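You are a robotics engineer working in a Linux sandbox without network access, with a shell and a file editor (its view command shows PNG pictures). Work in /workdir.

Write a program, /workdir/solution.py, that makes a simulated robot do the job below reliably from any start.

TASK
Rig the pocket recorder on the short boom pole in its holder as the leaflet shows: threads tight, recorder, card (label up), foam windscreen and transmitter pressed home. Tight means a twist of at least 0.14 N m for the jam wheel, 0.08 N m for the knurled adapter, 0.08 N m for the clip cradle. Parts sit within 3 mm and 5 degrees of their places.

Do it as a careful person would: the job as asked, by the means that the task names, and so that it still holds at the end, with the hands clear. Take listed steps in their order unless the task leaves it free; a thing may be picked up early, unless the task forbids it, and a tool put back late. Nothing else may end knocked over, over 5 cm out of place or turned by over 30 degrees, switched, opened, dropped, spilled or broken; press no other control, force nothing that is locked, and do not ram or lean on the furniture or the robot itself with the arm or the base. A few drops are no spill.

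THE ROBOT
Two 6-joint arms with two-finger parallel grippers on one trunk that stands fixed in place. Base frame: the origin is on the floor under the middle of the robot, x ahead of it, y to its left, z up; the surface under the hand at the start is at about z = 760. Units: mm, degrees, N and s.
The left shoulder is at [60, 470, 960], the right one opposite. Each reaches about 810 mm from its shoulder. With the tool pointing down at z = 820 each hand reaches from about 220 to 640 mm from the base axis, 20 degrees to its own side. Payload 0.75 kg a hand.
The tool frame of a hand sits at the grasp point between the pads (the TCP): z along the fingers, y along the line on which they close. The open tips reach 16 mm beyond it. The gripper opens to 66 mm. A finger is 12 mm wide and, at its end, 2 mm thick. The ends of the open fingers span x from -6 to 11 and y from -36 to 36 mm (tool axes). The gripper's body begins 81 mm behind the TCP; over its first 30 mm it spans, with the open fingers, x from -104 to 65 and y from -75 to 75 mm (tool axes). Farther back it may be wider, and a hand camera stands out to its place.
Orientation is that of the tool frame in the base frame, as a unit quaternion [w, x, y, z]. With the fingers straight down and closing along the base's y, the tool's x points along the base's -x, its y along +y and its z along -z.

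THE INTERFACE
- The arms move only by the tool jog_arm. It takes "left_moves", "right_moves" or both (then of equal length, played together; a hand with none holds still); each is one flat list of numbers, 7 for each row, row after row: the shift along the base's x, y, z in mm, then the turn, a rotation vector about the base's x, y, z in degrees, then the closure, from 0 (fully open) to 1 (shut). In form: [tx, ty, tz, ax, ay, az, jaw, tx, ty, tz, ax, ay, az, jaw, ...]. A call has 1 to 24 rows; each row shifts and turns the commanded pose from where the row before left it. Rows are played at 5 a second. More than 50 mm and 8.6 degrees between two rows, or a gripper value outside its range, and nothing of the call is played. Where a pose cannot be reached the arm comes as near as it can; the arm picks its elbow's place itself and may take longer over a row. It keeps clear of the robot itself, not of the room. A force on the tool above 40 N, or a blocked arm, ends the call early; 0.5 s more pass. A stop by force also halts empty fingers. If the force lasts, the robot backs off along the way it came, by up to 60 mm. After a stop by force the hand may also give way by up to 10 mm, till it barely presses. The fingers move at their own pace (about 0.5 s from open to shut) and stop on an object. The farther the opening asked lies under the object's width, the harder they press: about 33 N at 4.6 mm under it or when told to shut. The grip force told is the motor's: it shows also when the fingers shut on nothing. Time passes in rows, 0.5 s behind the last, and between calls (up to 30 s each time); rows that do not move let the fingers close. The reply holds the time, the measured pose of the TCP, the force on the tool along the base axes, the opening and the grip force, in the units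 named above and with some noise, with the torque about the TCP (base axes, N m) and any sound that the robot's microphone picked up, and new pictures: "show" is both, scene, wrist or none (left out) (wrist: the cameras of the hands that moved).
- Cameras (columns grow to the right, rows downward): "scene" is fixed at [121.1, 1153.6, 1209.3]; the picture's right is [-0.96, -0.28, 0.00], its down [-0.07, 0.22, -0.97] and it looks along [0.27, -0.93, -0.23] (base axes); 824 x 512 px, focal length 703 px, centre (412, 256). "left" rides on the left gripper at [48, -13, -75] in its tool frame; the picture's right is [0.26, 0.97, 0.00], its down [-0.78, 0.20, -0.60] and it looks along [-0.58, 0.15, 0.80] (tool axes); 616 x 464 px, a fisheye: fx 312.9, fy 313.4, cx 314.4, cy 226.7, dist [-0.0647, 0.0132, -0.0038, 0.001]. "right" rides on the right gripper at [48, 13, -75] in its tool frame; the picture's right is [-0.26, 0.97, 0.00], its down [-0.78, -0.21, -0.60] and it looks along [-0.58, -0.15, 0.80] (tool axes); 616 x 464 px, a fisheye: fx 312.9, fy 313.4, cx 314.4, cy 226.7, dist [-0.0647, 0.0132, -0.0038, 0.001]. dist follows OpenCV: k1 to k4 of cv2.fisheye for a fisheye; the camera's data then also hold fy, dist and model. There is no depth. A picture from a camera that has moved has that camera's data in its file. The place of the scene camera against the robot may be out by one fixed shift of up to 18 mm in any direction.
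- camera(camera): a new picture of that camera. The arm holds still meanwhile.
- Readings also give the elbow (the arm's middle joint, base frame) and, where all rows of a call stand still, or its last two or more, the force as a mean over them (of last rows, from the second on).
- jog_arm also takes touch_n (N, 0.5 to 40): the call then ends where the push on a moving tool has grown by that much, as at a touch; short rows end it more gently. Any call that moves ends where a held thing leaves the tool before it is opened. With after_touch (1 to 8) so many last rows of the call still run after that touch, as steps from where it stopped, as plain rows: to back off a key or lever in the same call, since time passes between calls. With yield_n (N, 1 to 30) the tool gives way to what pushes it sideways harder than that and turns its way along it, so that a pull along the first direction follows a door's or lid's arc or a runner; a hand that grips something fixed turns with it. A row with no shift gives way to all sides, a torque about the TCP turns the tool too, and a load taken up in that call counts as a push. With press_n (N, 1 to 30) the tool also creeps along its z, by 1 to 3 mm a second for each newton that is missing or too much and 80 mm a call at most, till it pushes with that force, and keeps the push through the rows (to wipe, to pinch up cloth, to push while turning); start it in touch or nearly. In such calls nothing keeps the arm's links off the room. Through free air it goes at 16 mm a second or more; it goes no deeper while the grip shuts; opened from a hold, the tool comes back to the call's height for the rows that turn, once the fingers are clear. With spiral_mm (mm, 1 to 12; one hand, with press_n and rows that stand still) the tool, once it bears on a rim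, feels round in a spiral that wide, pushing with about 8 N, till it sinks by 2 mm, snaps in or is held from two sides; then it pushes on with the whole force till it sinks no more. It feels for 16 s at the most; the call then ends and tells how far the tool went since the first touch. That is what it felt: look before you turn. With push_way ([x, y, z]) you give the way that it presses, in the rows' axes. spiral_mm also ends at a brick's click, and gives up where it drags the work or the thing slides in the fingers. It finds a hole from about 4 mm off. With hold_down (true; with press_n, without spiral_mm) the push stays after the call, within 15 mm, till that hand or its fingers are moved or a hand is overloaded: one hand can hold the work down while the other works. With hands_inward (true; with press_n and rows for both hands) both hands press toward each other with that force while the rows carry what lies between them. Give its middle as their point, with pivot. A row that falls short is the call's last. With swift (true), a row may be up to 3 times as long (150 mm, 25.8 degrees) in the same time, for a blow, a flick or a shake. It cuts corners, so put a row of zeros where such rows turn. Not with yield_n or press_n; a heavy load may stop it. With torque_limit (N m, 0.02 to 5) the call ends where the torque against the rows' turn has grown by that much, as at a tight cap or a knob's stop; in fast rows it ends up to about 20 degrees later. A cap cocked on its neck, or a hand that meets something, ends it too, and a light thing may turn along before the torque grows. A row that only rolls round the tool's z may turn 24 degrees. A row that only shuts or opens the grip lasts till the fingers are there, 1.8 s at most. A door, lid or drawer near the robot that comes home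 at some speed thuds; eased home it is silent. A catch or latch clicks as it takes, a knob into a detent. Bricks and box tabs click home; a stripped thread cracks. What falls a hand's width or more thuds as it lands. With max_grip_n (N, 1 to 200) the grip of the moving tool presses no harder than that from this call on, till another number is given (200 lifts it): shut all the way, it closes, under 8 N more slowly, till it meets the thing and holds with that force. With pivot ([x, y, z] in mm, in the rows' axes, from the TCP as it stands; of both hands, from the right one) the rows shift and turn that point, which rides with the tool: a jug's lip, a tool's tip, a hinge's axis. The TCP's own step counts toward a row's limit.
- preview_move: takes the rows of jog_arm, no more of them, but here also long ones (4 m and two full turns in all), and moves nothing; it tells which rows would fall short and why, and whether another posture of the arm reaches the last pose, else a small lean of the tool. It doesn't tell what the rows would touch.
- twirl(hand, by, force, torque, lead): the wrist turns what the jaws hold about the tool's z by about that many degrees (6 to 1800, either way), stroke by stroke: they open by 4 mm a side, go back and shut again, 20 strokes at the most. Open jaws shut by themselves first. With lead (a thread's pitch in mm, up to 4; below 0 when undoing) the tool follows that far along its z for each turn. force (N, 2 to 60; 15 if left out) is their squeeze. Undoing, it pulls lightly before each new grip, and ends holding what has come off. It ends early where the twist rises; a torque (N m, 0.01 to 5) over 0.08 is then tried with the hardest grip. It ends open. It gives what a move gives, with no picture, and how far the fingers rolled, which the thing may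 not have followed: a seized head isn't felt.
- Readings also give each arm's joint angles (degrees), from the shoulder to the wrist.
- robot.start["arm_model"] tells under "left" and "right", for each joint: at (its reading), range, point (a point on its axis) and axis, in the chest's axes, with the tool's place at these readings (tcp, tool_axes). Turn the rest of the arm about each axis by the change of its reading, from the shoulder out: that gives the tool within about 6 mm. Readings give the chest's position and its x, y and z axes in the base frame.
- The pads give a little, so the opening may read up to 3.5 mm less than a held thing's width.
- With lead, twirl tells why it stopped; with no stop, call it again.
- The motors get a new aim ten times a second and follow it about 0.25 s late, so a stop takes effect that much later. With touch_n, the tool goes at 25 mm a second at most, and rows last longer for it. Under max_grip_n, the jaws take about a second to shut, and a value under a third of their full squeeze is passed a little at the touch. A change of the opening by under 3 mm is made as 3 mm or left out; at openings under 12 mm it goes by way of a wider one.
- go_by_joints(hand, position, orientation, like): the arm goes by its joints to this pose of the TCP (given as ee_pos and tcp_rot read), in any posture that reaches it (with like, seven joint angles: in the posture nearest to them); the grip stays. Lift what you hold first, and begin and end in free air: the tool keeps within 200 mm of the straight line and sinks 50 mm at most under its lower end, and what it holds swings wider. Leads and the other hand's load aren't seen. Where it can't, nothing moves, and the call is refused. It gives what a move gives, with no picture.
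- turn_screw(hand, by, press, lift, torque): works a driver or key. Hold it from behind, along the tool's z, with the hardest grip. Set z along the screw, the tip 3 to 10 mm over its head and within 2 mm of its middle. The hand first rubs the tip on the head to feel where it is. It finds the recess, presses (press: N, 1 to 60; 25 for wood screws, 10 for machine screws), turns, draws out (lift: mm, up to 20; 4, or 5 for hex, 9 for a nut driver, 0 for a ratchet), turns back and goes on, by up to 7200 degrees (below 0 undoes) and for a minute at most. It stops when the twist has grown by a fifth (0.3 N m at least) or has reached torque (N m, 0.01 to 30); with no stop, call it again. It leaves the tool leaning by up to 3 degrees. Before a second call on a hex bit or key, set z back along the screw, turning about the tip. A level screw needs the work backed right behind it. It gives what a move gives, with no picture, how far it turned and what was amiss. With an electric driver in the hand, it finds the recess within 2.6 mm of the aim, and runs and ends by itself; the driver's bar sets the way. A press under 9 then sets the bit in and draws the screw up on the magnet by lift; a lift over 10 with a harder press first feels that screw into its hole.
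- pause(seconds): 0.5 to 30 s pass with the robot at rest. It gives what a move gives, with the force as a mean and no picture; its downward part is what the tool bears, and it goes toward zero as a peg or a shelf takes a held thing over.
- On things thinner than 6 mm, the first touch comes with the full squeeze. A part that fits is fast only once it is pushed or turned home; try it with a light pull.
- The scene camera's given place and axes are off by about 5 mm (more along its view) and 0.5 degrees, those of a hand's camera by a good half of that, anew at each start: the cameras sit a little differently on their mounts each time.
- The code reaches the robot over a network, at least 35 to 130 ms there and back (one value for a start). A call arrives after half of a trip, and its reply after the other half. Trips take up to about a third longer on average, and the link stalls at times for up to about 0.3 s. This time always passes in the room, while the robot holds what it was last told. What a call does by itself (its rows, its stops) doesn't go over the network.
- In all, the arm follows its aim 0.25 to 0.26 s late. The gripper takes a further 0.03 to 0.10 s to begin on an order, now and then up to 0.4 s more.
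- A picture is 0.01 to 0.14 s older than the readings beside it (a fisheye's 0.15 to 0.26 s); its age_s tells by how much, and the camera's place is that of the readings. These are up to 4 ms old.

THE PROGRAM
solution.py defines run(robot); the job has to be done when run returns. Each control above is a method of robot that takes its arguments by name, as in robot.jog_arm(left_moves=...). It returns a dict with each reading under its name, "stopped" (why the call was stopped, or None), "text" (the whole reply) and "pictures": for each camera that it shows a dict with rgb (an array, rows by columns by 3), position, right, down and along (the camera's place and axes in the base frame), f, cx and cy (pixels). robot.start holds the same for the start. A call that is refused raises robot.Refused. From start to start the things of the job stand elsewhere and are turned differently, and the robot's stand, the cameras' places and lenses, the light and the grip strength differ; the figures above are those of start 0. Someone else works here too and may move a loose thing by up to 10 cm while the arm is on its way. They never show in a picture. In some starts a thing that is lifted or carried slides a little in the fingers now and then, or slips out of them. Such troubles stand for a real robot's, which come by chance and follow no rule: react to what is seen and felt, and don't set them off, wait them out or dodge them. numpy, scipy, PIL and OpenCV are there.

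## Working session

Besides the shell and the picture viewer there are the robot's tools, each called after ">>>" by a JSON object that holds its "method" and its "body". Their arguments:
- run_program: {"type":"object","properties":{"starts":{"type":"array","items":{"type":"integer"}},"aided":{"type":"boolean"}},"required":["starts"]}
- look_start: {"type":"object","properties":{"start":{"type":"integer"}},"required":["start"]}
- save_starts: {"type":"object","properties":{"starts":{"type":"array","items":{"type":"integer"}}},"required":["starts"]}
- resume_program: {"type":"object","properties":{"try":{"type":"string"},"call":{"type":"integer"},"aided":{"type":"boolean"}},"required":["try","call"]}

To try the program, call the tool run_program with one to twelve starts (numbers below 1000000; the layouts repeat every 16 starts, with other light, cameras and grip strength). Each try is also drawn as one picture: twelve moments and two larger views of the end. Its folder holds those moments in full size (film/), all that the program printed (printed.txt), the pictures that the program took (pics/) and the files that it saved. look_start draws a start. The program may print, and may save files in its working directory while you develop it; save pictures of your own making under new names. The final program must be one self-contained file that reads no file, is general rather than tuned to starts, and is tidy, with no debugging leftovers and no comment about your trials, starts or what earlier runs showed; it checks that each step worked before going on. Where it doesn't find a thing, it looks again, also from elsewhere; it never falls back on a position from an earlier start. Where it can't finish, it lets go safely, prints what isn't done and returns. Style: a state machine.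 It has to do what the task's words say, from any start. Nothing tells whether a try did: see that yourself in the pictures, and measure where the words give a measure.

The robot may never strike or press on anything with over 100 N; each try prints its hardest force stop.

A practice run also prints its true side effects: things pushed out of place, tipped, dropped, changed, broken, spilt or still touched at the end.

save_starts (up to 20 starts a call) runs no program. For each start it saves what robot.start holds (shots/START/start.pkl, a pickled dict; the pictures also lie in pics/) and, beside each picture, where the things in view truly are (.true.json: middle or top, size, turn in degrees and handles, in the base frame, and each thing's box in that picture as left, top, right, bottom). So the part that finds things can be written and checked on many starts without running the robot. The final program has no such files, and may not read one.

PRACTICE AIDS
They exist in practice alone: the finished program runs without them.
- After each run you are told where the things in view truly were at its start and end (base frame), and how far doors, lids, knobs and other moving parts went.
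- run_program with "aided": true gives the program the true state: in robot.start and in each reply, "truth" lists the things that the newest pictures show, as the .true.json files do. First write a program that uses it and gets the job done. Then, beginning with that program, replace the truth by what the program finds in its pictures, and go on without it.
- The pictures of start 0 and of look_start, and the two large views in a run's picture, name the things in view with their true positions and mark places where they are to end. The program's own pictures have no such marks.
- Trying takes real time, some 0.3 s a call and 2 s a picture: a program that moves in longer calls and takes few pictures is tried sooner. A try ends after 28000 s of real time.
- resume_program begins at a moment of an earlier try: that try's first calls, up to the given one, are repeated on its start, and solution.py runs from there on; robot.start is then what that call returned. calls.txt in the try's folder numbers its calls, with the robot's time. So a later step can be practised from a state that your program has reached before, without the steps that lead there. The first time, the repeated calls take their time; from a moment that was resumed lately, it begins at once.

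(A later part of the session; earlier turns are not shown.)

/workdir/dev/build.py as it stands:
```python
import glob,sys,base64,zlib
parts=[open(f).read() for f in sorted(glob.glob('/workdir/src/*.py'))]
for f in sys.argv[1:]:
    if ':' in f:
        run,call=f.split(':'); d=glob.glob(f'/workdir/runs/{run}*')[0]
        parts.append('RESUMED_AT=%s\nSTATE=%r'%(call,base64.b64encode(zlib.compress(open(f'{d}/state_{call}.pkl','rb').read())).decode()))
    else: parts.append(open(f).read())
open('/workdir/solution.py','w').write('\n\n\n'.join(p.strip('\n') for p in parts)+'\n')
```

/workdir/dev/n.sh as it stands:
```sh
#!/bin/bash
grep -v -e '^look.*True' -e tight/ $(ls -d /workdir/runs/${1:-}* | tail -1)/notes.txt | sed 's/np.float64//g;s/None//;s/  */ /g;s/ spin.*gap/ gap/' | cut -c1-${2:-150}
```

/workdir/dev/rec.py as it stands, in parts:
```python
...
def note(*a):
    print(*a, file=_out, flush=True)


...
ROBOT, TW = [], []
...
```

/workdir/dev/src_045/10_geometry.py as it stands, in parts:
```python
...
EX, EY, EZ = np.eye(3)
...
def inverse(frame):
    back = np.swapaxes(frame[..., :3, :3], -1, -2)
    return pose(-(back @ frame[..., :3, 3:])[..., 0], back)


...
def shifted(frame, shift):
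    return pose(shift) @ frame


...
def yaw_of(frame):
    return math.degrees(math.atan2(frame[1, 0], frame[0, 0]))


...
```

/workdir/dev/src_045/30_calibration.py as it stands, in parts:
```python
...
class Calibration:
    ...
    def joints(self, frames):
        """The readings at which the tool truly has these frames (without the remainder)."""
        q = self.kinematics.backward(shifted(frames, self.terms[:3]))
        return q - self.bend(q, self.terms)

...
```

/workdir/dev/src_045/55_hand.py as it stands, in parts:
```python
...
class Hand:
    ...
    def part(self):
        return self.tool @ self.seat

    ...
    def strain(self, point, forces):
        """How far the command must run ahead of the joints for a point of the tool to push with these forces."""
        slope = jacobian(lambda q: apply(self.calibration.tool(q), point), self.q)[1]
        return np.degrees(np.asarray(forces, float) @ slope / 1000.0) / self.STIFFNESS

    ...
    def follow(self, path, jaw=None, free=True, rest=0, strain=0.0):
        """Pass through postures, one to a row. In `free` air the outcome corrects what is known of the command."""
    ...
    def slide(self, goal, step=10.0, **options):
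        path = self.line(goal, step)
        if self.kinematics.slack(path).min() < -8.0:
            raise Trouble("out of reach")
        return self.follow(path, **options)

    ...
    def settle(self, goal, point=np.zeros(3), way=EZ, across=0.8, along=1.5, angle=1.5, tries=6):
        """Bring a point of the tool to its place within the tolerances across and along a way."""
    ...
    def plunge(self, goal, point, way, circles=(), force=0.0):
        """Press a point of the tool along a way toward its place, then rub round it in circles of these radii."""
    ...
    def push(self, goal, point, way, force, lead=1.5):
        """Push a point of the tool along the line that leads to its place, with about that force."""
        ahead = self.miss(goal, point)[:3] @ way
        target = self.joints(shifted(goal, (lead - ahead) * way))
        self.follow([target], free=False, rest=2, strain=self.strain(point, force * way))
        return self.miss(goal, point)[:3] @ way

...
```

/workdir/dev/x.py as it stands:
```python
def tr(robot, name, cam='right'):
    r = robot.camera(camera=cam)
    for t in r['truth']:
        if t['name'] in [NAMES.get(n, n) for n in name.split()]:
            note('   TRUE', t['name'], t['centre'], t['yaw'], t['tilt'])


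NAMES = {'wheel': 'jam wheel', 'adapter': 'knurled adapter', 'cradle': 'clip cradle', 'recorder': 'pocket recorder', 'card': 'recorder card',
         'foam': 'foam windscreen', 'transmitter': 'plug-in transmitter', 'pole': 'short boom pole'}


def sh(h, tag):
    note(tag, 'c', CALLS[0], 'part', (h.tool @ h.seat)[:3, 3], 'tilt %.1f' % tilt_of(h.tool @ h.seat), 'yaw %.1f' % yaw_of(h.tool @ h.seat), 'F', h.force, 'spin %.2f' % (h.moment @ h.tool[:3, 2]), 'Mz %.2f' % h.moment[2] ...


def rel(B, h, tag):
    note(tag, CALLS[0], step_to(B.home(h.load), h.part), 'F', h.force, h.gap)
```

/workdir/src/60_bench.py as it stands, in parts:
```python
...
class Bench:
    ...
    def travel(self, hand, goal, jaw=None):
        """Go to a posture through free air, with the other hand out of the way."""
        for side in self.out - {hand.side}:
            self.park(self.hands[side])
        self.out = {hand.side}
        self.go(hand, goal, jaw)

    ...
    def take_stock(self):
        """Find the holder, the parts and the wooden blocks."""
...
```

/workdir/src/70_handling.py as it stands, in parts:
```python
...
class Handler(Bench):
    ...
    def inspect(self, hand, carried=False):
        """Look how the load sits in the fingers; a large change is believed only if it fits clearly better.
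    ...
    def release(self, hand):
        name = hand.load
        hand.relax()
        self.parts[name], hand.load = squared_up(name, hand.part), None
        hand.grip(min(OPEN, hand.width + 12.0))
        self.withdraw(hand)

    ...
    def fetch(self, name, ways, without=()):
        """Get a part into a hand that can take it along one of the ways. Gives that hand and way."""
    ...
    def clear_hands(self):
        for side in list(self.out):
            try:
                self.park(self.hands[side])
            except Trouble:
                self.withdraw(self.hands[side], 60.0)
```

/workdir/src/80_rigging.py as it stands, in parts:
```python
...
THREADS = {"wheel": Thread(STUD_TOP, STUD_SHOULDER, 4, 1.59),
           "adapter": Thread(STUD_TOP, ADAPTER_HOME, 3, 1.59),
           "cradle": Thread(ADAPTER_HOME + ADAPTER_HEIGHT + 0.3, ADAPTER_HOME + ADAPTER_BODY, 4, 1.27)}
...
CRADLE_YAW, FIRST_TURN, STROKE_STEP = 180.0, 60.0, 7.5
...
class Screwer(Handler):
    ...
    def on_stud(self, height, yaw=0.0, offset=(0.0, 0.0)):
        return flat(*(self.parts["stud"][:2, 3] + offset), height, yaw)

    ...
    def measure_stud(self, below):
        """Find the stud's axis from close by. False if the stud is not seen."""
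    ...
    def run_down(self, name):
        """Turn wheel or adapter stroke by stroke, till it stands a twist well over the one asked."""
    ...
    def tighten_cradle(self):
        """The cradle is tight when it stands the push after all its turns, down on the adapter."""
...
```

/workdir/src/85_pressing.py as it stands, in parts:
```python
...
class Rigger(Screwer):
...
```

```bash
cd /workdir/dev; for s in 42 46; do echo == $s; ./n.sh 049_start$s 170 | awk '/start the cradle/,/set in the recorder/' | cut -c1-170 | tail -45; done
```

```text
== 42
CHECKPOINT 426 start the cradle t=666
stud [75.5 0. -0. ] 0.53
find cradle 240 (array([-26.1, 347.6, 3.1]), array([0. , 0.3, 0.9]), 0.69, 'TRUTH [-0.7 2.1 0.5] tilt 20/21')
plan cradle left grip [ 0. -0.3 -0.9] [-0. 0.9 -0.3] 58.4 relay (array([-51.7, 255. , 3.5]), array([0. , 0.4, 0.9]))
refit cradle [-0.1 0.6 0.7 0.5 0.1 0.2] 0.8 0.84 TRUTH [-0.7 2.2 1.3] tilt 20/21
take cradle [ 0.1 0.3 -0.3 -0. 0.1 -0. ] [ 0.6 -0.4 2. ]
inspect cradle [-0.4 -0.6 -0.1 0.5 0. -0. ] 0.85 0.68 57.7 TRUTH [-0.3 1.5 1.1] tilt 21/21
inspect cradle [ 0. -0. 0.1 0.3 -0.1 0. ] 0.86 0.68 57.7 TRUTH [-0.8 0.2 0.6] tilt 20/20
find cradle 240 (array([-51.6, 254.4, 2.9]), array([-0. , 0.3, 0.9]), 0.74, 'TRUTH [-0.1 0.8 0.2] tilt 20/21')
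plan cradle right grip [ 0. 0. -1.] [-0. 1. 0.] 58.4 direct 
refit cradle [ 0.4 0.4 0.7 0.7 -0.2 -0. ] 0.84 0.86 TRUTH [0.2 0.7 0.9] tilt 21/21
take cradle [-1.3 -0.5 -0.5 -0.1 0. -0. ] [-3.9 -8.4 2.7]
inspect cradle [ 0. 2.2 -0.1 0.4 0. 0.5] 0.88 0.68 57.7 TRUTH [0.3 1.2 1.1] tilt 21/21
inspect cradle [ 0. 0.1 -0. 0.4 0.3 -0.1] 0.68 0.68 57.7 TRUTH [0.8 1.2 0.8] tilt 0/0
over c 486 part [ 76.2 0.9 121.3] tilt 0.1 yaw -180.0 F [ 0.1 -0.8 -2. ] gap 57.7
inspect cradle [-0. 1.9 -1.2 0.2 -0. -0.4] 0.78 0.69 57.7 TRUTH [ 1. -0.5 0.3] tilt 0/0
plunged c 489 part [ 75.7 -0.9 117. ] tilt 0.5 yaw 179.5 F [-9.7 -6.7 1.5] gap 57.7
inspect cradle [ 0. 0.1 -0.1 -0.6 -0.2 0. ] 0.77 0.69 57.7 TRUTH [ 0.5 -1.4 -0.5] tilt 0/0
plunged c 492 part [ 76. -0.7 117.1] tilt 0.7 yaw -179.8 F [-4.9 -5. 3.5] gap 57.7
turned c 493 part [ 75. -0.5 116.8] tilt 0.1 yaw 120.1 F [ 3.1 2.7 13.4] gap 57.7
inspect cradle [-0. 0. -0.2 -0.2 0.1 0.3] 0.72 0.69 57.7 TRUTH [-0.6 -0.2 0.4] tilt 0/0
pulled c 496 part [ 74.5 -0.4 117.2] tilt 0.2 yaw 120.3 F [ 2.7 3. -9.4] gap 57.7
 TRUE clip cradle [441.0, -149.0, 907.0] 120.0 0
CHECKPOINT 500 tighten the cradle t=785
height cradle [ 76.5 0.4 117.7] 120.2 0.66
crank right lean 5 left 1420.1987214193566
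crank 512 1420 18.9 2.0 5.5 -1.0 [-7.2 -6.4 -0.9]
crank 518 1314 14.4 2.0 -0.3 3.8 [8.6 8. 0.4]
crank 546 898 12.4 2.0 3.7 0.1 [7.4 5. 0.2]
crank 593 183 12.4 2.0 3.4 -1.1 [7.1 5.5 0.4]
crank 608 -8 2.2 2.0 -2.0 -0.5 [-14.4 -12. 2. ]
crank 609 -10 0.3 4.5 -2.1 -0.5 [-12.6 -8.6 1.3]
crank 610 -11 0.2 7.0 -2.0 -0.4 [-16.1 -8.7 0.6]
crank 611 -11 0.2 9.5 -1.9 -0.5 [-18.4 -8.4 -0.2]
height cradle [ 75.8 1. 113.5] 165.3 0.61
 TRUE knurled adapter [439.0, -150.0, 878.0] -170.0 0
 TRUE clip cradle [439.0, -148.0, 902.0] 166.0 0
CHECKPOINT 621 set in the recorder t=931
== 46
refit cradle [ 0.3 0.8 1.2 0.4 0.1 -0.2] 0.88 0.92 TRUTH [-0.4 0.7 1.3] tilt 20/21
take cradle [-0.1 -0.4 0.5 0.1 0.1 -0.1] [-3.9 -8.8 0.9]
inspect cradle [ 0.3 -0.9 0.2 -0.2 0.1 -0.3] 0.79 0.69 57.8 TRUTH [-1.5 1.2 0.9] tilt 20/21
inspect cradle [-0. -0.9 -2.1 -1.3 0.3 -0.3] 0.79 0.69 57.8 TRUTH [-0.1 0.7 1. ] tilt 1/3
over c 596 part [ 76.4 0.8 124.9] tilt 0.6 yaw 179.9 F [ 9.7 6.9 -0.4] gap 57.8
inspect cradle [-0. 0. -0. -0.1 0.1 -0.1] 0.78 0.69 57.8 TRUTH [-0.6 -0.1 1.3] tilt 0/1
plunged c 599 part [ 76.4 0.9 120.7] tilt 0.4 yaw 179.7 F [1.1 1.4 2.7] gap 57.8
inspect cradle [ 0.1 0.6 0. 0.6 0.2 -0.4] 0.74 0.69 57.8 TRUTH [-0.1 -0.4 1.8] tilt 1/0
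plunged c 602 part [ 75. 0.4 119. ] tilt 1.0 yaw -180.0 F [ 3.7 2.4 -0.8] gap 57.8
inspect cradle [ 0. 0.6 0.4 0.9 -0.1 -0. ] 0.77 0.69 57.8 TRUTH [-0.5 -0.4 1.6] tilt 1/1
plunged c 605 part [ 74.6 0.2 119. ] tilt 1.8 yaw -179.9 F [-3.5 -3.4 1. ] gap 57.8
turned c 606 part [ 75.7 0.8 117.9] tilt 0.6 yaw 120.1 F [-4. -6.4 3.4] gap 57.8
inspect cradle [-0.1 0.3 0.8 0.3 -0.2 0. ] 0.66 0.68 57.8 TRUTH [-0.2 0.6 1.6] tilt 0/0
pulled c 609 part [ 75.1 0.5 118.4] tilt 0.2 yaw 120.0 F [ 8.8 8.8 -7.1] gap 57.8
 TRUE clip cradle [490.0, -49.0, 907.0] 120.0 0
CHECKPOINT 613 tighten the cradle t=941
height cradle [ 75.7 1. 117.5] 120.2 0.63
crank right lean 35 left 1420.182949677635
crank 625 1420 20.9 2.0 6.7 -2.6 [-7. -7.8 -0.6]
crank 628 1355 16.9 2.0 -3.9 0.4 [1.7 2.9 5.9]
crank 629 1338 18.4 2.0 -2.7 2.7 [8.7 8.8 0.9]
crank 633 1280 10.9 2.0 4.4 0.5 [7.6 6.8 0.4]
crank 640 1170 18.9 2.0 -3.1 -1.7 [-5.3 -6.3 -0.9]
crank 647 1067 17.4 2.0 2.8 -2.2 [-6.9 -7.5 -1.7]
crank 651 985 19.0 2.0 -3.1 1.7 [7.1 7.5 0.6]
crank 656 914 11.1 2.0 4.1 0.6 [ 7.6 6.7 -0.7]
crank 657 903 11.9 2.0 4.0 1.3 [ 7. 6.3 -0.6]
crank 671 680 22.0 2.0 1.2 -3.3 [-9. -7.2 0.8]
crank 673 634 19.5 2.0 -4.5 -0.1 [7.3 7.9 2.1]
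crank 678 558 10.5 2.0 3.9 1.1 [8.4 7.5 0.1]
crank 679 548 11.8 2.0 4.3 1.4 [7.3 5.3 0.3]
crank 696 264 19.5 2.0 -3.9 1.2 [6.9 6.2 0.1]
crank 700 204 10.6 2.0 3.5 0.8 [9.1 6. 0.6]
crank 701 193 10.5 2.0 4.1 0.8 [8. 7.1 0. ]
crank 702 183 11.5 2.0 4.1 1.0 [ 7.3 6.5 -1. ]
crank 703 171 14.6 2.0 3.6 0.9 [ 7.4 5.6 -0.4]
crank 717 -15 0.7 2.0 -3.1 -0.2 [-12.3 -8.7 2.1]
crank 718 -16 0.7 4.5 -3.6 0.0 [-6.3 0.7 3.7]
crank 719 -17 -0.1 7.0 -3.5 -0.3 [-14.8 -4.7 -2. ]
crank 720 -17 0.3 9.5 -3.5 -0.3 [-14.1 -0.9 -0.2]
look 74 call 729 right False [ 0.1 0.1 -0.3 -0. -0.1 0. ]
height cradle [ 75.5 1.2 112.8] 165.2 0.62
 TRUE knurled adapter [488.0, -50.0, 878.0] 48.0 0
 TRUE clip cradle [489.0, -47.0, 902.0] 165.0 0
CHECKPOINT 730 set in the recorder t=1081
```

```bash
cd /workdir/dev; for d in ../runs/03[6-9]_* ../runs/04[0159]_*; do r=$(basename $d); [ -f $d/notes.txt ] || continue; ./n.sh $r 170 | awk '/CHECKPOINT.*start the cradle/,/CHECKPOINT.*set in the recorder/' > /tmp/o.txt; [ -s /tmp/o.txt ] || continue; echo "== $r  stop: $(grep 'TRUE clip' /tmp/o.txt | tail -1 | awk '{print $(NF-1)}')  adapter: $(./n.sh $r 170 | grep 'TRUE knurled' | awk '{print $(NF-1)}' | tr '\n' ' ' | cut -c1-40)"; grep -e '^plunged' -e '^turned' -e '^sunk' /tmp/o.txt | sed 's/gap.*//' | sed 's/ c [0-9]* part//' | tail -2; done
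```

```text
== 036_start0  stop: 166.0  adapter: 142.0 176.0 176.0 
plunged [ 74.1 0.6 118.3] tilt 0.8 yaw -179.1 F [3.6 2.6 1.8] 
turned [ 75.2 0.3 118. ] tilt 0.5 yaw 119.6 F [-3.3 -3.8 -3.3] 
== 036_start10  stop: 179.0  adapter: 112.0 170.0 170.0 
plunged [ 74.9 -1.1 116.9] tilt 0.9 yaw 179.2 F [-1. -1.4 1.9] 
turned [ 74. -1.2 116.6] tilt 0.4 yaw 119.8 F [6.3 5.8 0.2] 
== 036_start13  stop: 180.0  adapter: 126.0 -175.0 -175.0 
plunged [ 75.4 1.3 118.5] tilt 0.8 yaw 179.8 F [-5.5 -2.9 3.4] 
turned [ 76.2 1.3 117.8] tilt 0.4 yaw 120.0 F [6.5 3.6 2.2] 
== 036_start3  stop: 179.0  adapter: -73.0 49.0 110.0 110.0 
plunged [ 75.1 -0.9 118.2] tilt 2.5 yaw 179.7 F [-3.7 -3. 2.4] 
turned [ 74. -0.2 116.7] tilt 0.2 yaw 119.5 F [5.7 4.7 0.9] 
== 036_start8  stop: 180.0  adapter: -140.0 -73.0 -8.0 -8.0 
plunged [ 77.2 -0.6 118.9] tilt 0.7 yaw 179.9 F [-10.5 9.7 1.2] 
turned [ 78.6 -1.1 118.2] tilt 0.4 yaw 120.2 F [ 8. -6.8 9.1] 
== 037_start1  stop: -180.0  adapter: 131.0 -173.0 -173.0 
plunged [ 76. -0.4 117.2] tilt 0.3 yaw -179.4 F [-0.7 -0.7 3.7] 
turned [ 75.5 -0.1 116.9] tilt 0.5 yaw 120.0 F [ 5.1 3.4 -0.8] 
== 037_start2  stop: 165.0  adapter: -132.0 32.0 79.0 79.0 
plunged [ 74.4 0.7 118.5] tilt 1.5 yaw -179.9 F [-8. -7.4 1.2] 
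turned [ 74.9 1.3 117.6] tilt 0.4 yaw 119.6 F [-8.9 -9.9 4.3] 
== 037_start4  stop: 166.0  adapter: 138.0 -164.0 -164.0 
plunged [ 74.2 0.2 117.9] tilt 0.5 yaw -179.5 F [ 2.1 2.9 -1.2] 
turned [ 75.1 0.8 117.1] tilt 0.4 yaw 120.3 F [-5.1 -6.3 4. ] 
== 037_start5  stop: 165.0  adapter: 172.0 -128.0 -128.0 
plunged [ 74.5 0.6 117.9] tilt 0.7 yaw -180.0 F [2.5 0. 1.5] 
turned [ 75.6 0.6 117.7] tilt 0.7 yaw 120.3 F [-4.5 -5.6 1.5] 
== 038_start4  stop: -173.0  adapter: 36.0 96.0 96.0 
plunged [ 75.1 1. 118.8] tilt 0.9 yaw -173.0 F [2.9 2.8 6.7] 
turned [ 76.7 1.4 118.1] tilt 0.3 yaw 127.3 F [-6.2 -7. 2.8] 
== 038_start6  stop: -172.0  adapter: 126.0 -177.0 -177.0 
plunged [ 75.7 -0.7 117.3] tilt 0.5 yaw -173.0 F [-6. -3.9 3. ] 
turned [ 74.8 -0.6 116.9] tilt 0.1 yaw 127.4 F [2.4 2.1 6.3] 
== 038_start7  stop: -172.0  adapter: 20.0 65.0 65.0 
plunged [ 74.4 0.4 118.2] tilt 1.1 yaw -172.4 F [-7.6 -5. 1.7] 
turned [ 76.1 0.9 117.8] tilt 0.5 yaw 126.2 F [-4.8 -6.9 2.7] 
== 039_start0  stop: -180.0  adapter: 138.0 -179.0 -179.0 
plunged [ 74.5 0.4 117.8] tilt 0.9 yaw 179.8 F [7.9 4.3 1.1] 
turned [ 75.6 0.8 117.2] tilt 0.5 yaw 120.1 F [-6.4 -5.4 5.9] 
== 039_start10  stop: 180.0  adapter: 110.0 153.0 153.0 
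plunged [ 75.3 -0.9 116.9] tilt 0.6 yaw 179.4 F [-3.6 -3.1 4. ] 
turned [ 74.7 -0.5 116.5] tilt 0.3 yaw 120.5 F [7.1 6. 4.1] 
== 039_start11  stop:   adapter: 123.0 -180.0 
== 039_start12  stop: 180.0  adapter: 127.0 -178.0 -178.0 
plunged [ 74.9 0.5 117.3] tilt 0.5 yaw 179.0 F [1.4 1.4 7.1] 
turned [ 75.6 -0.2 116.2] tilt 0.3 yaw 120.1 F [-9.9 -5.9 3. ] 
== 039_start14  stop: 180.0  adapter: 136.0 178.0 178.0 
plunged [ 75. 0.4 118.3] tilt 0.6 yaw 179.9 F [-2.7 -2.2 5.6] 
turned [ 76.1 1.1 117.6] tilt 0.5 yaw 120.0 F [ -9.6 -11.2 4.2] 
== 039_start15  stop: 179.0  adapter: -15.0 -78.0 -30.0 30.0 30.0 
plunged [ 75.8 -1.1 117.2] tilt 1.9 yaw 179.6 F [-1.1 -0.1 6.2] 
turned [ 74.4 -1. 116.1] tilt 0.5 yaw 120.5 F [-9.6 -6.6 3.1] 
== 039_start9  stop: 165.0  adapter: -58.0 -126.0 -64.0 -64.0 
plunged [ 74.6 -0.6 117.2] tilt 1.5 yaw 179.4 F [-0.8 -0.7 -0.7] 
turned [ 74. -0.9 116. ] tilt 0.3 yaw 119.8 F [-6. -4.1 3.1] 
== 041_start0  stop: 166.0  adapter: 143.0 -176.0 -176.0 
plunged [ 75.2 0.6 118.2] tilt 1.9 yaw -179.4 F [-3.9 -2.6 0.3] 
turned [ 76.2 0.5 117.3] tilt 0.4 yaw 120.0 F [5.8 3.9 0.7] 
== 041_start10  stop: 180.0  adapter: 112.0 169.0 169.0 
plunged [ 74.5 -0.7 117.1] tilt 0.5 yaw 180.0 F [-1. -0.7 3.8] 
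turned [ 73.9 -0.9 116.3] tilt 0.5 yaw 120.0 F [7.5 8. 6.7] 
== 041_start11  stop: -179.0  adapter: -177.0 133.0 -169.0 -169.0 
plunged [ 74.5 1.2 118.9] tilt 1.0 yaw -179.8 F [-3.8 -3.1 6.8] 
turned [ 75.9 1.1 118.3] tilt 0.3 yaw 120.6 F [ 3.4 3.5 12.9] 
== 041_start12  stop: -180.0  adapter: 112.0 156.0 156.0 
plunged [ 74.9 -1.2 116. ] tilt 0.8 yaw -179.5 F [-6. -3.9 2. ] 
turned [ 73.9 -1.4 115.8] tilt 0.6 yaw 120.3 F [ 3.5 0.6 10.5] 
== 041_start15  stop: 180.0  adapter: -101.0 -55.0 -55.0 
plunged [ 75.7 -1.4 117.4] tilt 2.3 yaw 180.0 F [-4.1 -3.2 2.1] 
turned [ 74.4 -1.4 116.1] tilt 0.6 yaw 120.2 F [-3.6 -2. 7.2] 
== 045_start17  stop: -180.0  adapter: 126.0 -176.0 -176.0 
plunged [ 75.6 -0.3 117.6] tilt 0.9 yaw -179.6 F [-6.3 -4.7 0.7] 
turned [ 75.7 0.1 116.8] tilt 0.8 yaw 120.5 F [7.6 6.3 0.3] 
== 045_start18  stop: -180.0  adapter: -122.0 -77.0 -77.0 
plunged [ 74.9 0.1 118.1] tilt 0.6 yaw 179.8 F [4.8 3.4 4.9] 
turned [ 75.2 0.8 117.6] tilt 0.5 yaw 119.9 F [-7.4 -9.1 2.8] 
== 045_start19  stop: 180.0  adapter: 124.0 -178.0 -178.0 
plunged [ 75.1 -0.9 117.4] tilt 0.4 yaw -179.9 F [-3.1 -2.9 4.7] 
turned [ 74.2 -0.7 117. ] tilt 0.1 yaw 120.2 F [4.3 3.2 4.7] 
== 045_start20  stop: -180.0  adapter: 136.0 180.0 180.0 
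plunged [ 74.6 1. 118.8] tilt 0.9 yaw 179.9 F [-0.2 2.2 -3.3] 
turned [ 76.4 1.4 118.1] tilt 0.2 yaw 120.0 F [-5.8 -7.9 6. ] 
== 045_start21  stop: 179.0  adapter: 72.0 119.0 119.0 
plunged [ 74.8 0.4 117.5] tilt 0.6 yaw 179.9 F [-3.7 -3.3 2.9] 
turned [ 75.9 1.1 117.2] tilt 0.7 yaw 120.1 F [-4.8 -6. 2.2] 
== 045_start22  stop: -180.0  adapter: 126.0 -177.0 -177.0 
plunged [ 75. -0.9 117.1] tilt 0.4 yaw -179.9 F [-2.6 -1.7 4.8] 
turned [ 74. -0.6 116.9] tilt 0.1 yaw 120.5 F [5.2 3.5 4. ] 
== 045_start23  stop: 180.0  adapter: 143.0 -175.0 -175.0 
plunged [ 75.6 1. 117.9] tilt 0.8 yaw 179.7 F [-1.7 -1.4 3.2] 
turned [ 76.9 1. 117. ] tilt 0.6 yaw 119.8 F [-8.4 -8.9 6.5] 
== 045_start24  stop: -180.0  adapter: 104.0 165.0 165.0 
plunged [ 75. -1.3 117.1] tilt 1.2 yaw 179.8 F [-6.3 5.2 0.5] 
turned [ 74.8 -1.5 117.4] tilt 0.2 yaw 119.6 F [-14.2 11.3 0.3] 
== 049_start32  stop: 180.0  adapter: -86.0 134.0 178.0 178.0 
plunged [ 75. 0.6 117.9] tilt 0.9 yaw -180.0 F [-11.1 -7.2 0.8] 
turned [ 75.7 1.5 117.7] tilt 0.2 yaw 119.8 F [-0.5 -0.6 -3.4] 
== 049_start41  stop: -180.0  adapter: 80.0 139.0 139.0 
plunged [ 75.2 -0.8 116.6] tilt 0.5 yaw 179.8 F [-1.7 -1.6 3.6] 
turned [ 74.7 -0.6 115.9] tilt 0.2 yaw 120.2 F [-3.5 -3. 3.8] 
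== 049_start42  stop: 166.0  adapter: 6.0 129.0 -171.0 -170.0 
plunged [ 76. -0.7 117.1] tilt 0.7 yaw -179.8 F [-4.9 -5. 3.5] 
turned [ 75. -0.5 116.8] tilt 0.1 yaw 120.1 F [ 3.1 2.7 13.4] 
== 049_start43  stop: 179.0  adapter: 129.0 -174.0 -174.0 
plunged [ 75. -0.6 117.6] tilt 0.1 yaw 179.9 F [-4.6 -4.3 4. ] 
turned [ 73.8 0.1 117.5] tilt 0.3 yaw 120.0 F [4.5 2.7 3.8] 
== 049_start44  stop: 180.0  adapter: 119.0 164.0 164.0 
plunged [ 75.1 -1.2 116. ] tilt 0.4 yaw -180.0 F [-3. -1.4 4. ] 
turned [ 74.1 -1.2 115.9] tilt 0.4 yaw 120.2 F [-8. -5. 1.4] 
== 049_start45  stop: -180.0  adapter: 165.0 -136.0 -136.0 
plunged [ 75.5 1.2 118.4] tilt 0.9 yaw 179.8 F [-3.9 -4.3 5.5] 
turned [ 76.7 1.5 117.9] tilt 0.8 yaw 120.0 F [1.8 1.4 3.1] 
== 049_start46  stop: 165.0  adapter: 4.0 47.0 48.0 
plunged [ 74.6 0.2 119. ] tilt 1.8 yaw -179.9 F [-3.5 -3.4 1. ] 
turned [ 75.7 0.8 117.9] tilt 0.6 yaw 120.1 F [-4. -6.4 3.4] 
== 049_start47  stop: 180.0  adapter: 110.0 171.0 171.0 
plunged [ 75.6 0.7 117.9] tilt 0.5 yaw 179.6 F [-4.5 -4.8 3.5] 
turned [ 76.5 0.3 117.3] tilt 0.4 yaw 120.1 F [ 0.1 0.7 11.1] 
```

View /workdir/runs/049_start42/film.png

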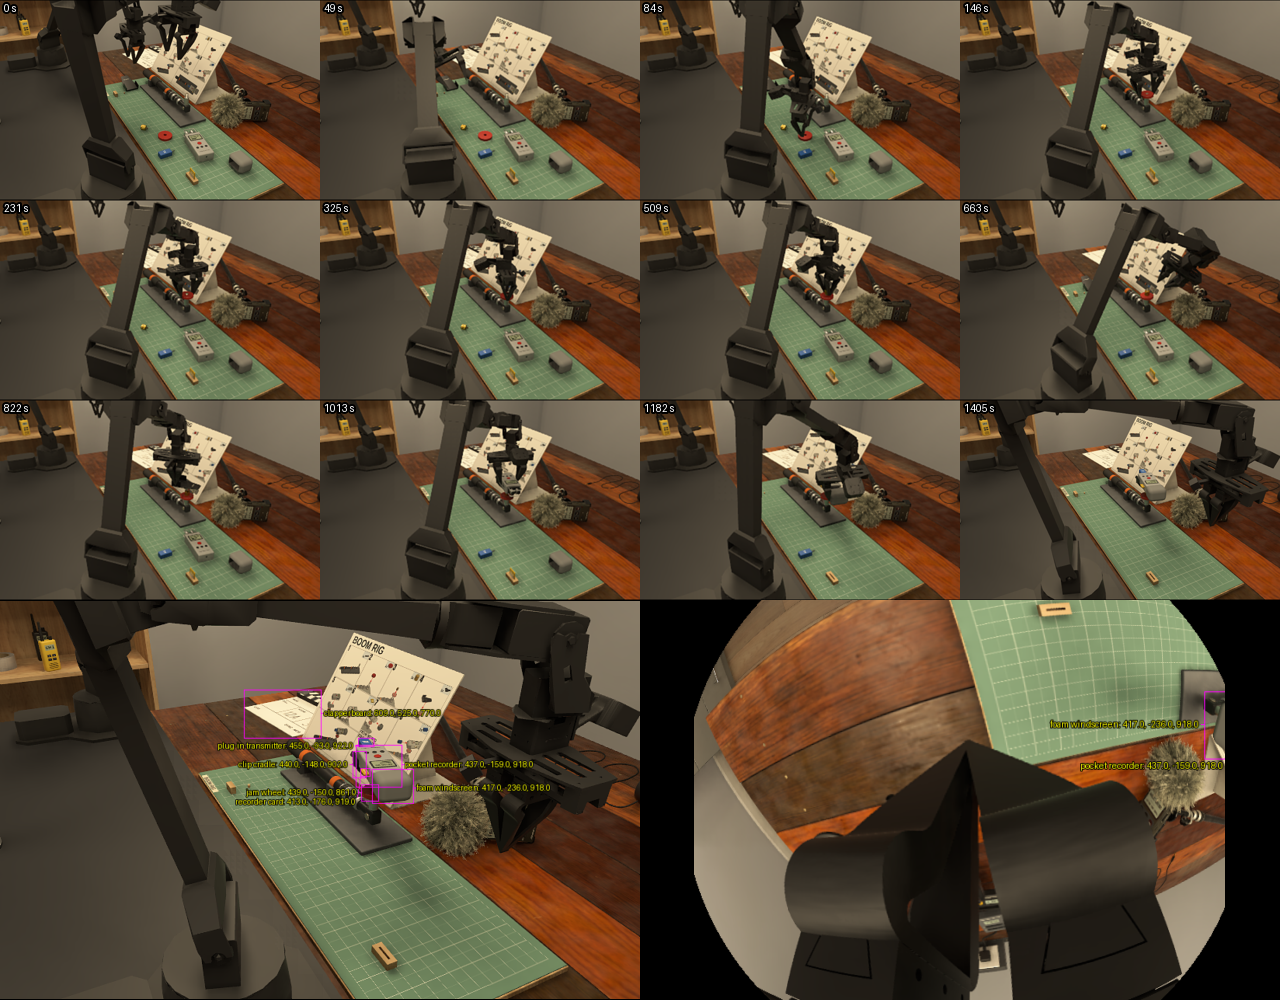

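```bash
cd /workdir/src; cat 55_hand.py
```

```text
# ----------------------------------------------------------------------------------------------------------------------
# One arm with its gripper and camera
# ----------------------------------------------------------------------------------------------------------------------
OPEN = 66.0


def sag(q):
    """How far the command must lie from a posture to hold it against gravity."""
    upper, fore, _ = gravity_levers(q)
    none = np.zeros_like(upper)
    return np.stack([none, -0.95 * upper - 0.58 * fore, -0.55 * fore, none, none, none], axis=-1)


def row_between(first, second):
    return np.r_[second[:3, 3] - first[:3, 3], turn_of(second[:3, :3] @ first[:3, :3].T)]


def tolerances(way, across, along, angle):
    """The matrix that scales an error (shift and turn) by what may be missed across a way, along it and in angle."""
    metric = np.eye(6) / angle
    metric[:3, :3] = np.outer(way, way) / along + (np.eye(3) - np.outer(way, way)) / across
    return metric


class Hand:
    """Friction gives each joint a dead band round its command; every move takes that band up ahead of the joint."""
    PLAY = np.array([0.25, 0.65, 0.52, 0.23, 0.12, 0.28])
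    STIFFNESS = np.array([1.2, 3.0, 4.5, 1.8, 1.6, 1.0])
    JUMPINESS, MOST_STRAIN = 0.2, 6.6

    def __init__(self, robot, side, board):
        self.robot, self.side = robot, side
        self.kinematics = Kinematics(robot.start["arm_model"][side], robot.start["chest position"])
        self.calibration = Calibration(self.kinematics, side, board)
        self.sounds = ""
        self.read(robot.start)
        self.aim = self.q + sag(self.q)
        self.jaw = OPEN
        self.squeeze = self.told_squeeze = 200.0
        self.gain = np.ones(3, np.float32)
        self.load, self.width = None, 0.0
        self.seat = self.meant_seat = self.taken_from = np.eye(4)

    def read(self, reply):
        self.time = reply["time"]
        self.angles, self.q = reply[self.side + "_joint angles"], self.kinematics.read(reply, self.side)
        self.gap = reply[self.side + "_finger_gap"]
        self.pinch = reply[self.side + "_finger_force"]
        self.force = np.array(reply[self.side + "_ft_force"])
        self.moment = np.array(reply[self.side + "_moment"])
        self.stopped, self.text = reply.get("stopped"), reply.get("text", "")
        self.sounds += self.text.partition("heard:")[2].partition("\n")[0]

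    @property
    def tool(self):
        return self.calibration.tool(self.q)

    @property
    def part(self):
        return self.tool @ self.seat

    @property
    def twist(self):
        """The torque against a clockwise turn about the vertical, with the friction of the last joint."""
        return (self.moment @ self.tool[:3, 2]) / self.tool[2, 2]

    def joints(self, frames):
        """Readings for tool frames near the present posture, with what the latest picture showed."""
        return self.calibration.joints(inverse(self.calibration.remainder(self.q)) @ frames)

    def send(self, aims, jaw):
        """Play commanded postures, one to a row (more where a row would be too long). True if all were played."""
        steps, last = [], self.aim
        for aim in aims:
            row = row_between(*self.kinematics.forward(np.array([last, aim])))
            count = int(max(norm(row[:3]) / 44.0, norm(row[3:]) / 8.0, np.abs(aim - last).max() / 14.0)) + 1
            steps += [last + (aim - last) * (k + 1) / count for k in range(count)]
            last = aim
        for first in range(0, len(steps), 24):
            part = steps[first:first + 24]
            frames = self.kinematics.forward(np.array([self.aim] + part))
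            rows = [np.r_[row_between(a, b), np.clip(1.0 - jaw / OPEN, 0.0, 1.0)] for a, b in zip(frames, frames[1:])]
            order = {self.side + "_moves": np.ravel(rows).tolist()}
            if self.squeeze != self.told_squeeze:
                order["max_grip_n"] = self.squeeze
            try:
                self.read(self.robot.jog_arm(**order))
            except self.robot.Refused as refusal:
                raise Trouble("a move was refused: %s" % refusal)
            self.aim, self.jaw, self.told_squeeze = part[-1], jaw, self.squeeze
            cut_short = self.stopped or "as far as the arm can" in self.text
            if cut_short:
                self.hold_here()
            if self.load and not self.holds(self.load, self.width):
                raise Lost("the %s slipped out of the fingers" % self.load)
            if cut_short:
                return False
        return True

    def hold_here(self):
        """A call that was cut short leaves the command unknown: set it so that the arm stays where it is."""
        self.aim = self.q + sag(self.q)
        frame = self.kinematics.forward(self.aim)
        x, y, z, w = Rotation.from_matrix(frame[:3, :3]).as_quat().tolist()
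        try:
            self.robot.go_by_joints(hand=self.side, position=frame[:3, 3].tolist(), orientation=[w, x, y, z],
                                    like=self.angles)
        except self.robot.Refused:
            self.aim = self.q + 0.5 * sag(self.q)

    def holds(self, name, width):
        """Whether the opening of the shut fingers is that for a part of this width."""
        return (0.38 * width if name == "foam" else max(0.4, width - 6.0)) < self.gap < width + 3.5

    def strain(self, point, forces):
        """How far the command must run ahead of the joints for a point of the tool to push with these forces."""
        slope = jacobian(lambda q: apply(self.calibration.tool(q), point), self.q)[1]
        return np.degrees(np.asarray(forces, float) @ slope / 1000.0) / self.STIFFNESS

    def strongest(self, point, way):
        """The hardest push along a way at which the arm does not yet count as blocked."""
        return self.MOST_STRAIN / np.abs(self.strain(point, way)).max()

    def follow(self, path, jaw=None, free=True, rest=0, strain=0.0):
        """Pass through postures, one to a row. In `free` air the outcome corrects what is known of the command."""
        jaw = self.jaw if jaw is None else jaw
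        path = np.vstack([self.q, path])
        strain = np.broadcast_to(strain, path[1:].shape)
        ways, anchor, way = [], self.q, np.zeros(6)
        for q in path[1:]:
            moving = np.abs(q - anchor) > 0.1
            way, anchor = np.where(moving, np.sign(q - anchor), way), np.where(moving, q, anchor)
            ways.append(way)
        aims = list(path[1:] + sag(path[1:]) + np.array(ways) * self.PLAY + strain)
        aims = [self.q + sag(self.q) + 0.7 * ways[0] * self.PLAY + strain[0]] + aims + aims[-1:] * rest
        done = self.send(aims, jaw)
        if done and free:
            offset = self.aim - self.q - sag(self.q)
            went = way * (self.q - path[0]) > 0.15
            lash = np.where(went | (np.ptp(path, axis=0) > 2.0), way * self.PLAY, np.clip(offset, -self.PLAY, self.PLAY))
            self.aim = self.aim + 0.7 * (lash - offset)
        return done

    def line(self, goal, step=10.0, angle=4.0):
        """Postures along the straight way of the tool to a frame."""
        start = self.tool
        change = step_to(start, goal)
        count = int(max(norm(change[:3]) / step, norm(change[3:]) / angle)) + 1
        return self.joints(np.array([nudged(start, change * (k + 1) / count) for k in range(count)]))

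    def slide(self, goal, step=10.0, **options):
        path = self.line(goal, step)
        if self.kinematics.slack(path).min() < -8.0:
            raise Trouble("out of reach")
        return self.follow(path, **options)

    def miss(self, goal, point):
        return small_steps(self.tool @ pose(point), goal @ pose(point))

    def steering(self, point, metric, errors):
        """Joint steps that undo errors of a point of the tool. The large joints jerk, so few of them are used."""
        here = self.tool @ pose(point)
        slope = metric @ jacobian(lambda q: small_steps(here, self.calibration.tool(q) @ pose(point)), self.q)[1]
        errors, choices = np.atleast_2d(errors) @ metric, []
        for used in corners((0, 1), (0, 1), (0, 1)):
            part = slope * np.r_[used, 1, 1, 1]
            steps = errors @ part @ np.linalg.inv(part.T @ part + 0.05 * np.eye(6))
            jerks = (norm(part.T[:3]) ** 2).sum() * self.JUMPINESS ** 2 / 2
            choices.append((np.mean(norm(errors - steps @ part.T) ** 2) + jerks, steps))
        return min(choices, key=lambda choice: choice[0])[1]

    def settle(self, goal, point=np.zeros(3), way=EZ, across=0.8, along=1.5, angle=1.5, tries=6):
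        """Bring a point of the tool to its place within the tolerances across and along a way."""
        metric = tolerances(way, across, along, angle)
        for _ in range(tries):
            error = self.miss(goal, point)
            if norm(metric @ error) < 1.2:
                return True
            if not self.follow(self.q + self.steering(point, metric, error), rest=1):
                return False
        return norm(metric @ self.miss(goal, point)) < 2.0

    def plunge(self, goal, point, way, circles=(), force=0.0):
        """Press a point of the tool along a way toward its place, then rub round it in circles of these radii."""
        error = self.miss(goal, point)
        side = unit(np.cross(way, EX if abs(way[0]) < 0.8 else EY))
        rubs = [np.r_[radius * turn(way * angle) @ side, 0, 0, 0] for radius in circles for angle in range(0, 360, 45)]
        errors = np.array([0.5 * error, error] + [error + rub for rub in rubs] + [error] * bool(rubs))
        return self.follow(self.q + self.steering(point, tolerances(way, 0.4, 1.5, 2.0), errors), free=False, rest=1,
                           strain=self.strain(point, force * way))

    def push(self, goal, point, way, force, lead=1.5):
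        """Push a point of the tool along the line that leads to its place, with about that force."""
        ahead = self.miss(goal, point)[:3] @ way
        target = self.joints(shifted(goal, (lead - ahead) * way))
        self.follow([target], free=False, rest=2, strain=self.strain(point, force * way))
        return self.miss(goal, point)[:3] @ way

    def relax(self):
        """Stop pushing on whatever the tool touches."""
        self.follow([self.q], free=False)

    def wait(self, rows=1):
        return self.send([self.aim] * rows, self.jaw)

    def grip(self, jaw, squeeze=200.0):
        """Work the fingers and wait until they stand."""
        self.jaw = jaw
        if jaw < self.gap:
            self.squeeze = squeeze
        for _ in range(4):
            before = self.gap
            self.wait(2)
            pressing = jaw < self.gap and self.pinch > 0.7 * min(squeeze, 22.0)
            if pressing or abs(self.gap - jaw) < 1.5 or abs(self.gap - before) < 0.4:
                break
        self.squeeze = squeeze

    def look(self, cells=0):
        """A picture with the camera's true pose: from the grid where it shows, else from the joints."""
        self.wait(2)
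        picture = Picture(self.robot.camera(camera=self.side)["pictures"][self.side])
        picture.frame = self.tool @ self.calibration.mount
        picture.fingers = picture.hidden = paint(picture, finger_pieces(self.gap), self.tool, 14 if cells else 3)
        if self.load:
            picture.hidden = picture.hidden | paint(picture, SHAPES[self.load], self.tool @ self.seat, 8)
        green = is_green(picture.soft) & (picture.hidden == 0)
        if green.sum() > 8000:
            self.gain = (BOARD_GREEN / np.median(picture.soft[green], axis=0)).astype(np.float32)
        grid = GridFit(picture, picture.frame)
        if grid.solve(cells):
            doubt = 1.0 + 2.0 * (len(self.calibration.sightings) < 6)
            away = small_steps(picture.frame, grid.frame)
            if cells or (norm(away[:3]) < 5.0 * doubt and norm(away[3:]) < 1.5 * doubt):
                self.calibration.add_sighting(self.q, grid.frame, grid.information)
                picture.frame, picture.located = self.tool @ self.calibration.mount, True
                if grid.support > 400:
                    picture.frame = grid.frame
        picture.soft = picture.soft * self.gain
        picture.hidden = picture.fingers
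        picture.tool = picture.frame @ inverse(self.calibration.mount)
        return picture

    def find_fingers(self, picture):
        """Learn from the edges of the open fingers how the camera sits on the tool."""
        masked, picture.hidden = picture.hidden, np.zeros_like(picture.hidden)
        camera = inverse(self.calibration.mount)
        fingers = [Piece(apply(camera, piece.points), "dark") for piece in finger_pieces(self.gap)[:2]]
        fit = Fit([picture], fingers, picture.frame, loose(4.0, 0.5), (24, 16, 10, 6, 4, 3, 2, 2))
        picture.hidden = masked
        if fit.quality > 0.3:
            mount = inverse(fit.frame @ camera) @ picture.frame
            axes = np.kron(np.eye(2), mount[:3, :3])
            self.calibration.add_seat(mount, axes @ np.linalg.inv(fit.spread) @ axes.T)
        return fit
```

```bash
cd /workdir/dev; cat rec.py
```

```text
import pickle, time, traceback
LOG = []
_out = open('notes.txt', 'w')
np.set_printoptions(linewidth=200, suppress=True, precision=1)


def note(*a):
    print(*a, file=_out, flush=True)


_look = Hand.look


def _logged_look(self, cells=0):
    guess = self.tool @ self.calibration.mount
    p = _look(self, cells)
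    LOG.append(dict(side=self.side, rgb=p.rgb, lens=dict(f=p.focal[0], fy=p.focal[1], cx=p.centre[0], cy=p.centre[1], dist=p.dist),
                    frame=p.frame, tool=p.tool, located=p.located, gap=self.gap, gain=self.gain, q=self.q, load=self.load, seat=self.seat,
                    call=CALLS[0], time=self.time, truth=self.robot.last.get('truth')))
    note('look', len(LOG) - 1, 'call', CALLS[0], self.side, p.located, small_steps(guess, p.frame))
    return p


Hand.look = _logged_look
CALLS = [0]


class Counted:
    def __init__(self, robot):
        self.robot, self.start, self.Refused = robot, robot.start, robot.Refused

    def __getattr__(self, name):
        def call(**k):
            CALLS[0] += 1
            r = getattr(self.robot, name)(**k)
            self.__dict__['last'] = r
            t = [l for l in r['text'].split('\n') if not (l.startswith(('time', 'left_', 'right_', 'chest', 'stops so')) or 'joints allow' in l)]
            if name != 'camera' and (t or r.get('stopped')):
                note('   call', CALLS[0], name, r.get('stopped'), t)
            return r
        return call


def off_truth(B, name, frame):
    """fitted middle minus true centre, fitted and true tilt"""
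    for t in LOG[-1].get('truth') or []:
        if t['name'] == NAMES[name]:
            pts = apply(frame, solid_points(name))
            return 'TRUTH %s tilt %d/%d' % (apply(frame, middle_of(name)) + TRUE_BOARD(ROBOT[0]) - t['centre'], tilt_of(frame), t['tilt'])
    return ''


def dump():
    for e in LOG:
        if not isinstance(e['rgb'], bytes):
            e['rgb'] = cv2.imencode('.png', e['rgb'])[1].tobytes()
    pickle.dump(LOG, open('log.pkl', 'wb'))
    pickle.dump(READS, open('reads.pkl', 'wb'))


_run = run


def experiment(robot):
    ROBOT.append(robot)
    if 'STATE' in globals():
        B = restore(robot, STATE)
        B.__class__ = Rigger
        print('stuck', work(B, B.extra['state']))
        for side in list(B.out): B.park(B.hands[side])
    else:
        _run(robot)


ROBOT, TW = [], []


def enter_state(B, state):
    B.extra = dict(state=state)
    if CALLS[0] and 'truth' in ROBOT[0].start:
        r = ROBOT[0].camera(camera=list(B.out)[0])
        for t in r.get('truth', []):
            if t['name'] in [NAMES[k] for k in NAMES if k in PREVIOUS[0] or (k == 'adapter' and 'tighten the cradle' == PREVIOUS[0]) or (k == 'cradle' and 'press' in PREVIOUS[0])]: note('   TRUE', t['name'], t['centre'], t['yaw'], t['tilt'])
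    PREVIOUS[0] = state
    checkpoint(B, state + ' t=%d' % max(h.time for h in B.hands.values()))


PREVIOUS = ['']


def run(robot):
    try:
        experiment(Counted(robot))
    except Exception:
        note(traceback.format_exc())
        print(traceback.format_exc()[-600:])
    dump()


def state_of(B):
    return dict(fur_side=B.fur_side, board=B.board, parts=B.parts, fixtures=B.fixtures, out=B.out, to_turn=B.to_turn, fitted=B.fitted, pressed=B.pressed, snapped=B.snapped, pops=B.pops, upset=B.upset, searches=B.searches, slides=B.slides, stop_yaw=B.stop_yaw, holds={k: (h.side, g) for k, (h, g) in B.holds.items()}, extra=getattr(B, 'extra', {}),
                hands={s: {k: v for k, v in h.__dict__.items() if k not in ('robot', 'reply', 'calibration', 'kinematics')}
                       | dict(cal={k: v for k, v in h.calibration.__dict__.items() if k != 'kinematics'}, kin=h.kinematics.__dict__)
                       for s, h in B.hands.items()})


def checkpoint(B, tag=''):
    pickle.dump(state_of(B), open('state_%d.pkl' % CALLS[0], 'wb'))
    note('CHECKPOINT', CALLS[0], tag)


def restore(robot, text):
    import base64, zlib
    s = pickle.loads(zlib.decompress(base64.b64decode(text)))
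    B = Bench.__new__(Bench)
    B.board, B.parts, B.fixtures, B.out, B.extra = s['board'], s['parts'], s['fixtures'], s['out'], s['extra']
    B.random, B.hands, B.pictures = np.random.default_rng(1), {}, []
    for side, d in s['hands'].items():
        h = B.hands[side] = Hand.__new__(Hand)
        h.kinematics = Kinematics.__new__(Kinematics)
        h.kinematics.__dict__.update(d.pop('kin'))
        h.calibration = Calibration.__new__(Calibration)
        h.calibration.__dict__.update(d.pop('cal'), kinematics=h.kinematics)
        h.__dict__.update(d, robot=robot)
    CALLS[0] = RESUMED_AT
    B.to_turn = s.get('to_turn', {'wheel': 1380.0})
    B.fitted, B.slides, B.stop_yaw = s.get('fitted', set()), s['slides'], s['stop_yaw']
    B.pressed, B.pops, B.snapped = s['pressed'], s['pops'], s.get('snapped', set())
    B.fur_side = s.get("fur_side", 142.0)
    B.upset, B.searches = s.get('upset', set()), s.get('searches', dict.fromkeys(WIDTHS, 0))
    B.holds = {k: (B.hands[side], g) for k, (side, g) in s.get('holds', {}).items()}
    return B


def true_of(robot, B, name):
    for t in robot.camera(camera='scene').get('truth', []):
        if name in t['name']:
            return np.array(t['centre']) - TRUE_BOARD(robot), t['yaw'], t['tilt']


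def TRUE_BOARD(robot, keep=[]):
    if not keep:
        for t in robot.start.get('truth', []) + robot.robot.camera(camera='scene')['truth']:
            if t['name'] == 'work board':
                keep.append(np.array([t['centre'][0], t['centre'][1], 771.0]))
    return keep[0]


READS = []
_send = Hand.send


def _logged_send(self, *a, **k):
    r = _send(self, *a, **k)
    READS.append(dict(side=self.side, call=CALLS[0], q=self.q, aim=self.aim, force=self.force, moment=self.moment, gap=self.gap))
    return r


Hand.send = _logged_send
```

```bash
cd /workdir/dev; cat > e46.py <<'EOF'
def probe(self, name):
    thread = THREADS[name]
    below = list(THREADS)[:list(THREADS).index(name)]
    self.measure_stud(below)
    steps = ((thread.rim + 25.0, 0.0), (thread.rim, 0.0), (thread.entry, FIRST_TURN / 2), (thread.entry, FIRST_TURN))
    yaws = [CRADLE_YAW] if name == "cradle" else np.arange(0.0, 360.0, 15.0)
    hand, way = self.fetch(name, np.array([[self.on_stud(z, yaw - turned) for z, turned in steps] for yaw in yaws]))

    def at(height, turned=0.0, offset=(0.0, 0.0)):
        return self.on_stud(height, yaw_of(way[0]) - turned, offset) @ inverse(hand.seat)

    first = max(thread.entry, thread.rim - 2.5)
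    self.travel(hand, hand.calibration.joints(at(thread.rim + 18.0)))
    note('PROBE', name, 'entry', thread.entry, 'rim', thread.rim)
    for force, turn_by in ((2.0, 0), (5.0, 0), (8.0, 0), (4.0, 8.0), (4.0, 20.0), (4.0, 40.0), (4.0, 60.0)):
        offset = np.zeros(2)
        self.inspect(hand, carried=True)
        hand.slide(at(thread.rim + 6.0), 4.0)
        hand.settle(at(thread.rim + 3.5, 0.0, offset), hand.seat[:3, 3], across=0.5, along=1.5)
        for circles in ((), (2.4,), (2.4, 3.6)):
            hand.plunge(at(first - 1.5, 0.0, offset), hand.seat[:3, 3], -EZ, circles)
            self.inspect(hand)
            sh(hand, 'P plunged')
            if hand.part[2, 3] < (first + 1.0 if circles else thread.rim - 2.5):
                break
        offset = hand.part[:2, 3] - self.parts["stud"][:2, 3]
        for _ in range(2):
            hand.push(at(thread.entry, 0.0, offset), hand.seat[:3, 3], -EZ, force, lead=1.5)
            sh(hand, 'P pushed %g' % force)
        tr(ROBOT[0], name)
        if turn_by:
            low = max(thread.entry, hand.part[2, 3] - 2.0) - 1.5
            turning = [at(low, turned, offset) for turned in np.r_[0.0, np.arange(0.0, turn_by + 0.1, 4.0)]]
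            hand.follow(hand.joints(np.array(turning)), free=False, strain=hand.strain(hand.seat[:3, 3], -force * EZ))
            sh(hand, 'P turned %g' % turn_by)
        low = hand.part[2, 3]
        hand.plunge(shifted(hand.tool, 7.0 * EZ), hand.seat[:3, 3], EZ)
        self.inspect(hand)
        sh(hand, 'P pulled')
        if hand.part[2, 3] < min(low + 3.0, thread.entry + 3.5):
            note('P CAUGHT', name, force, turn_by)
            tr(ROBOT[0], name)
            self.to_turn[name] = 360.0 * (thread.entry - thread.home) / thread.pitch - turn_by
            self.release(hand)
            self.parts[name] = self.on_stud(thread.entry, yaw_of(self.parts[name]))
            return
        hand.slide(shifted(hand.tool, (thread.rim + 10.0 - hand.part[2, 3]) * EZ), 4.0)
        hand.slide(at(thread.rim + 12.0))


def experiment(robot):
    ROBOT.append(robot)
    B = Rigger(robot)
    B.take_stock()
    for name in ('wheel', 'adapter'):
        probe(B, name)
        B.run_down(name)
        tr(robot, name)
    probe(B, 'cradle')
    B.tighten_cradle()
    tr(robot, 'cradle')
    B.clear_hands()
EOF
python build.py rec.py x.py e46.py
```

```text
(no output)
```

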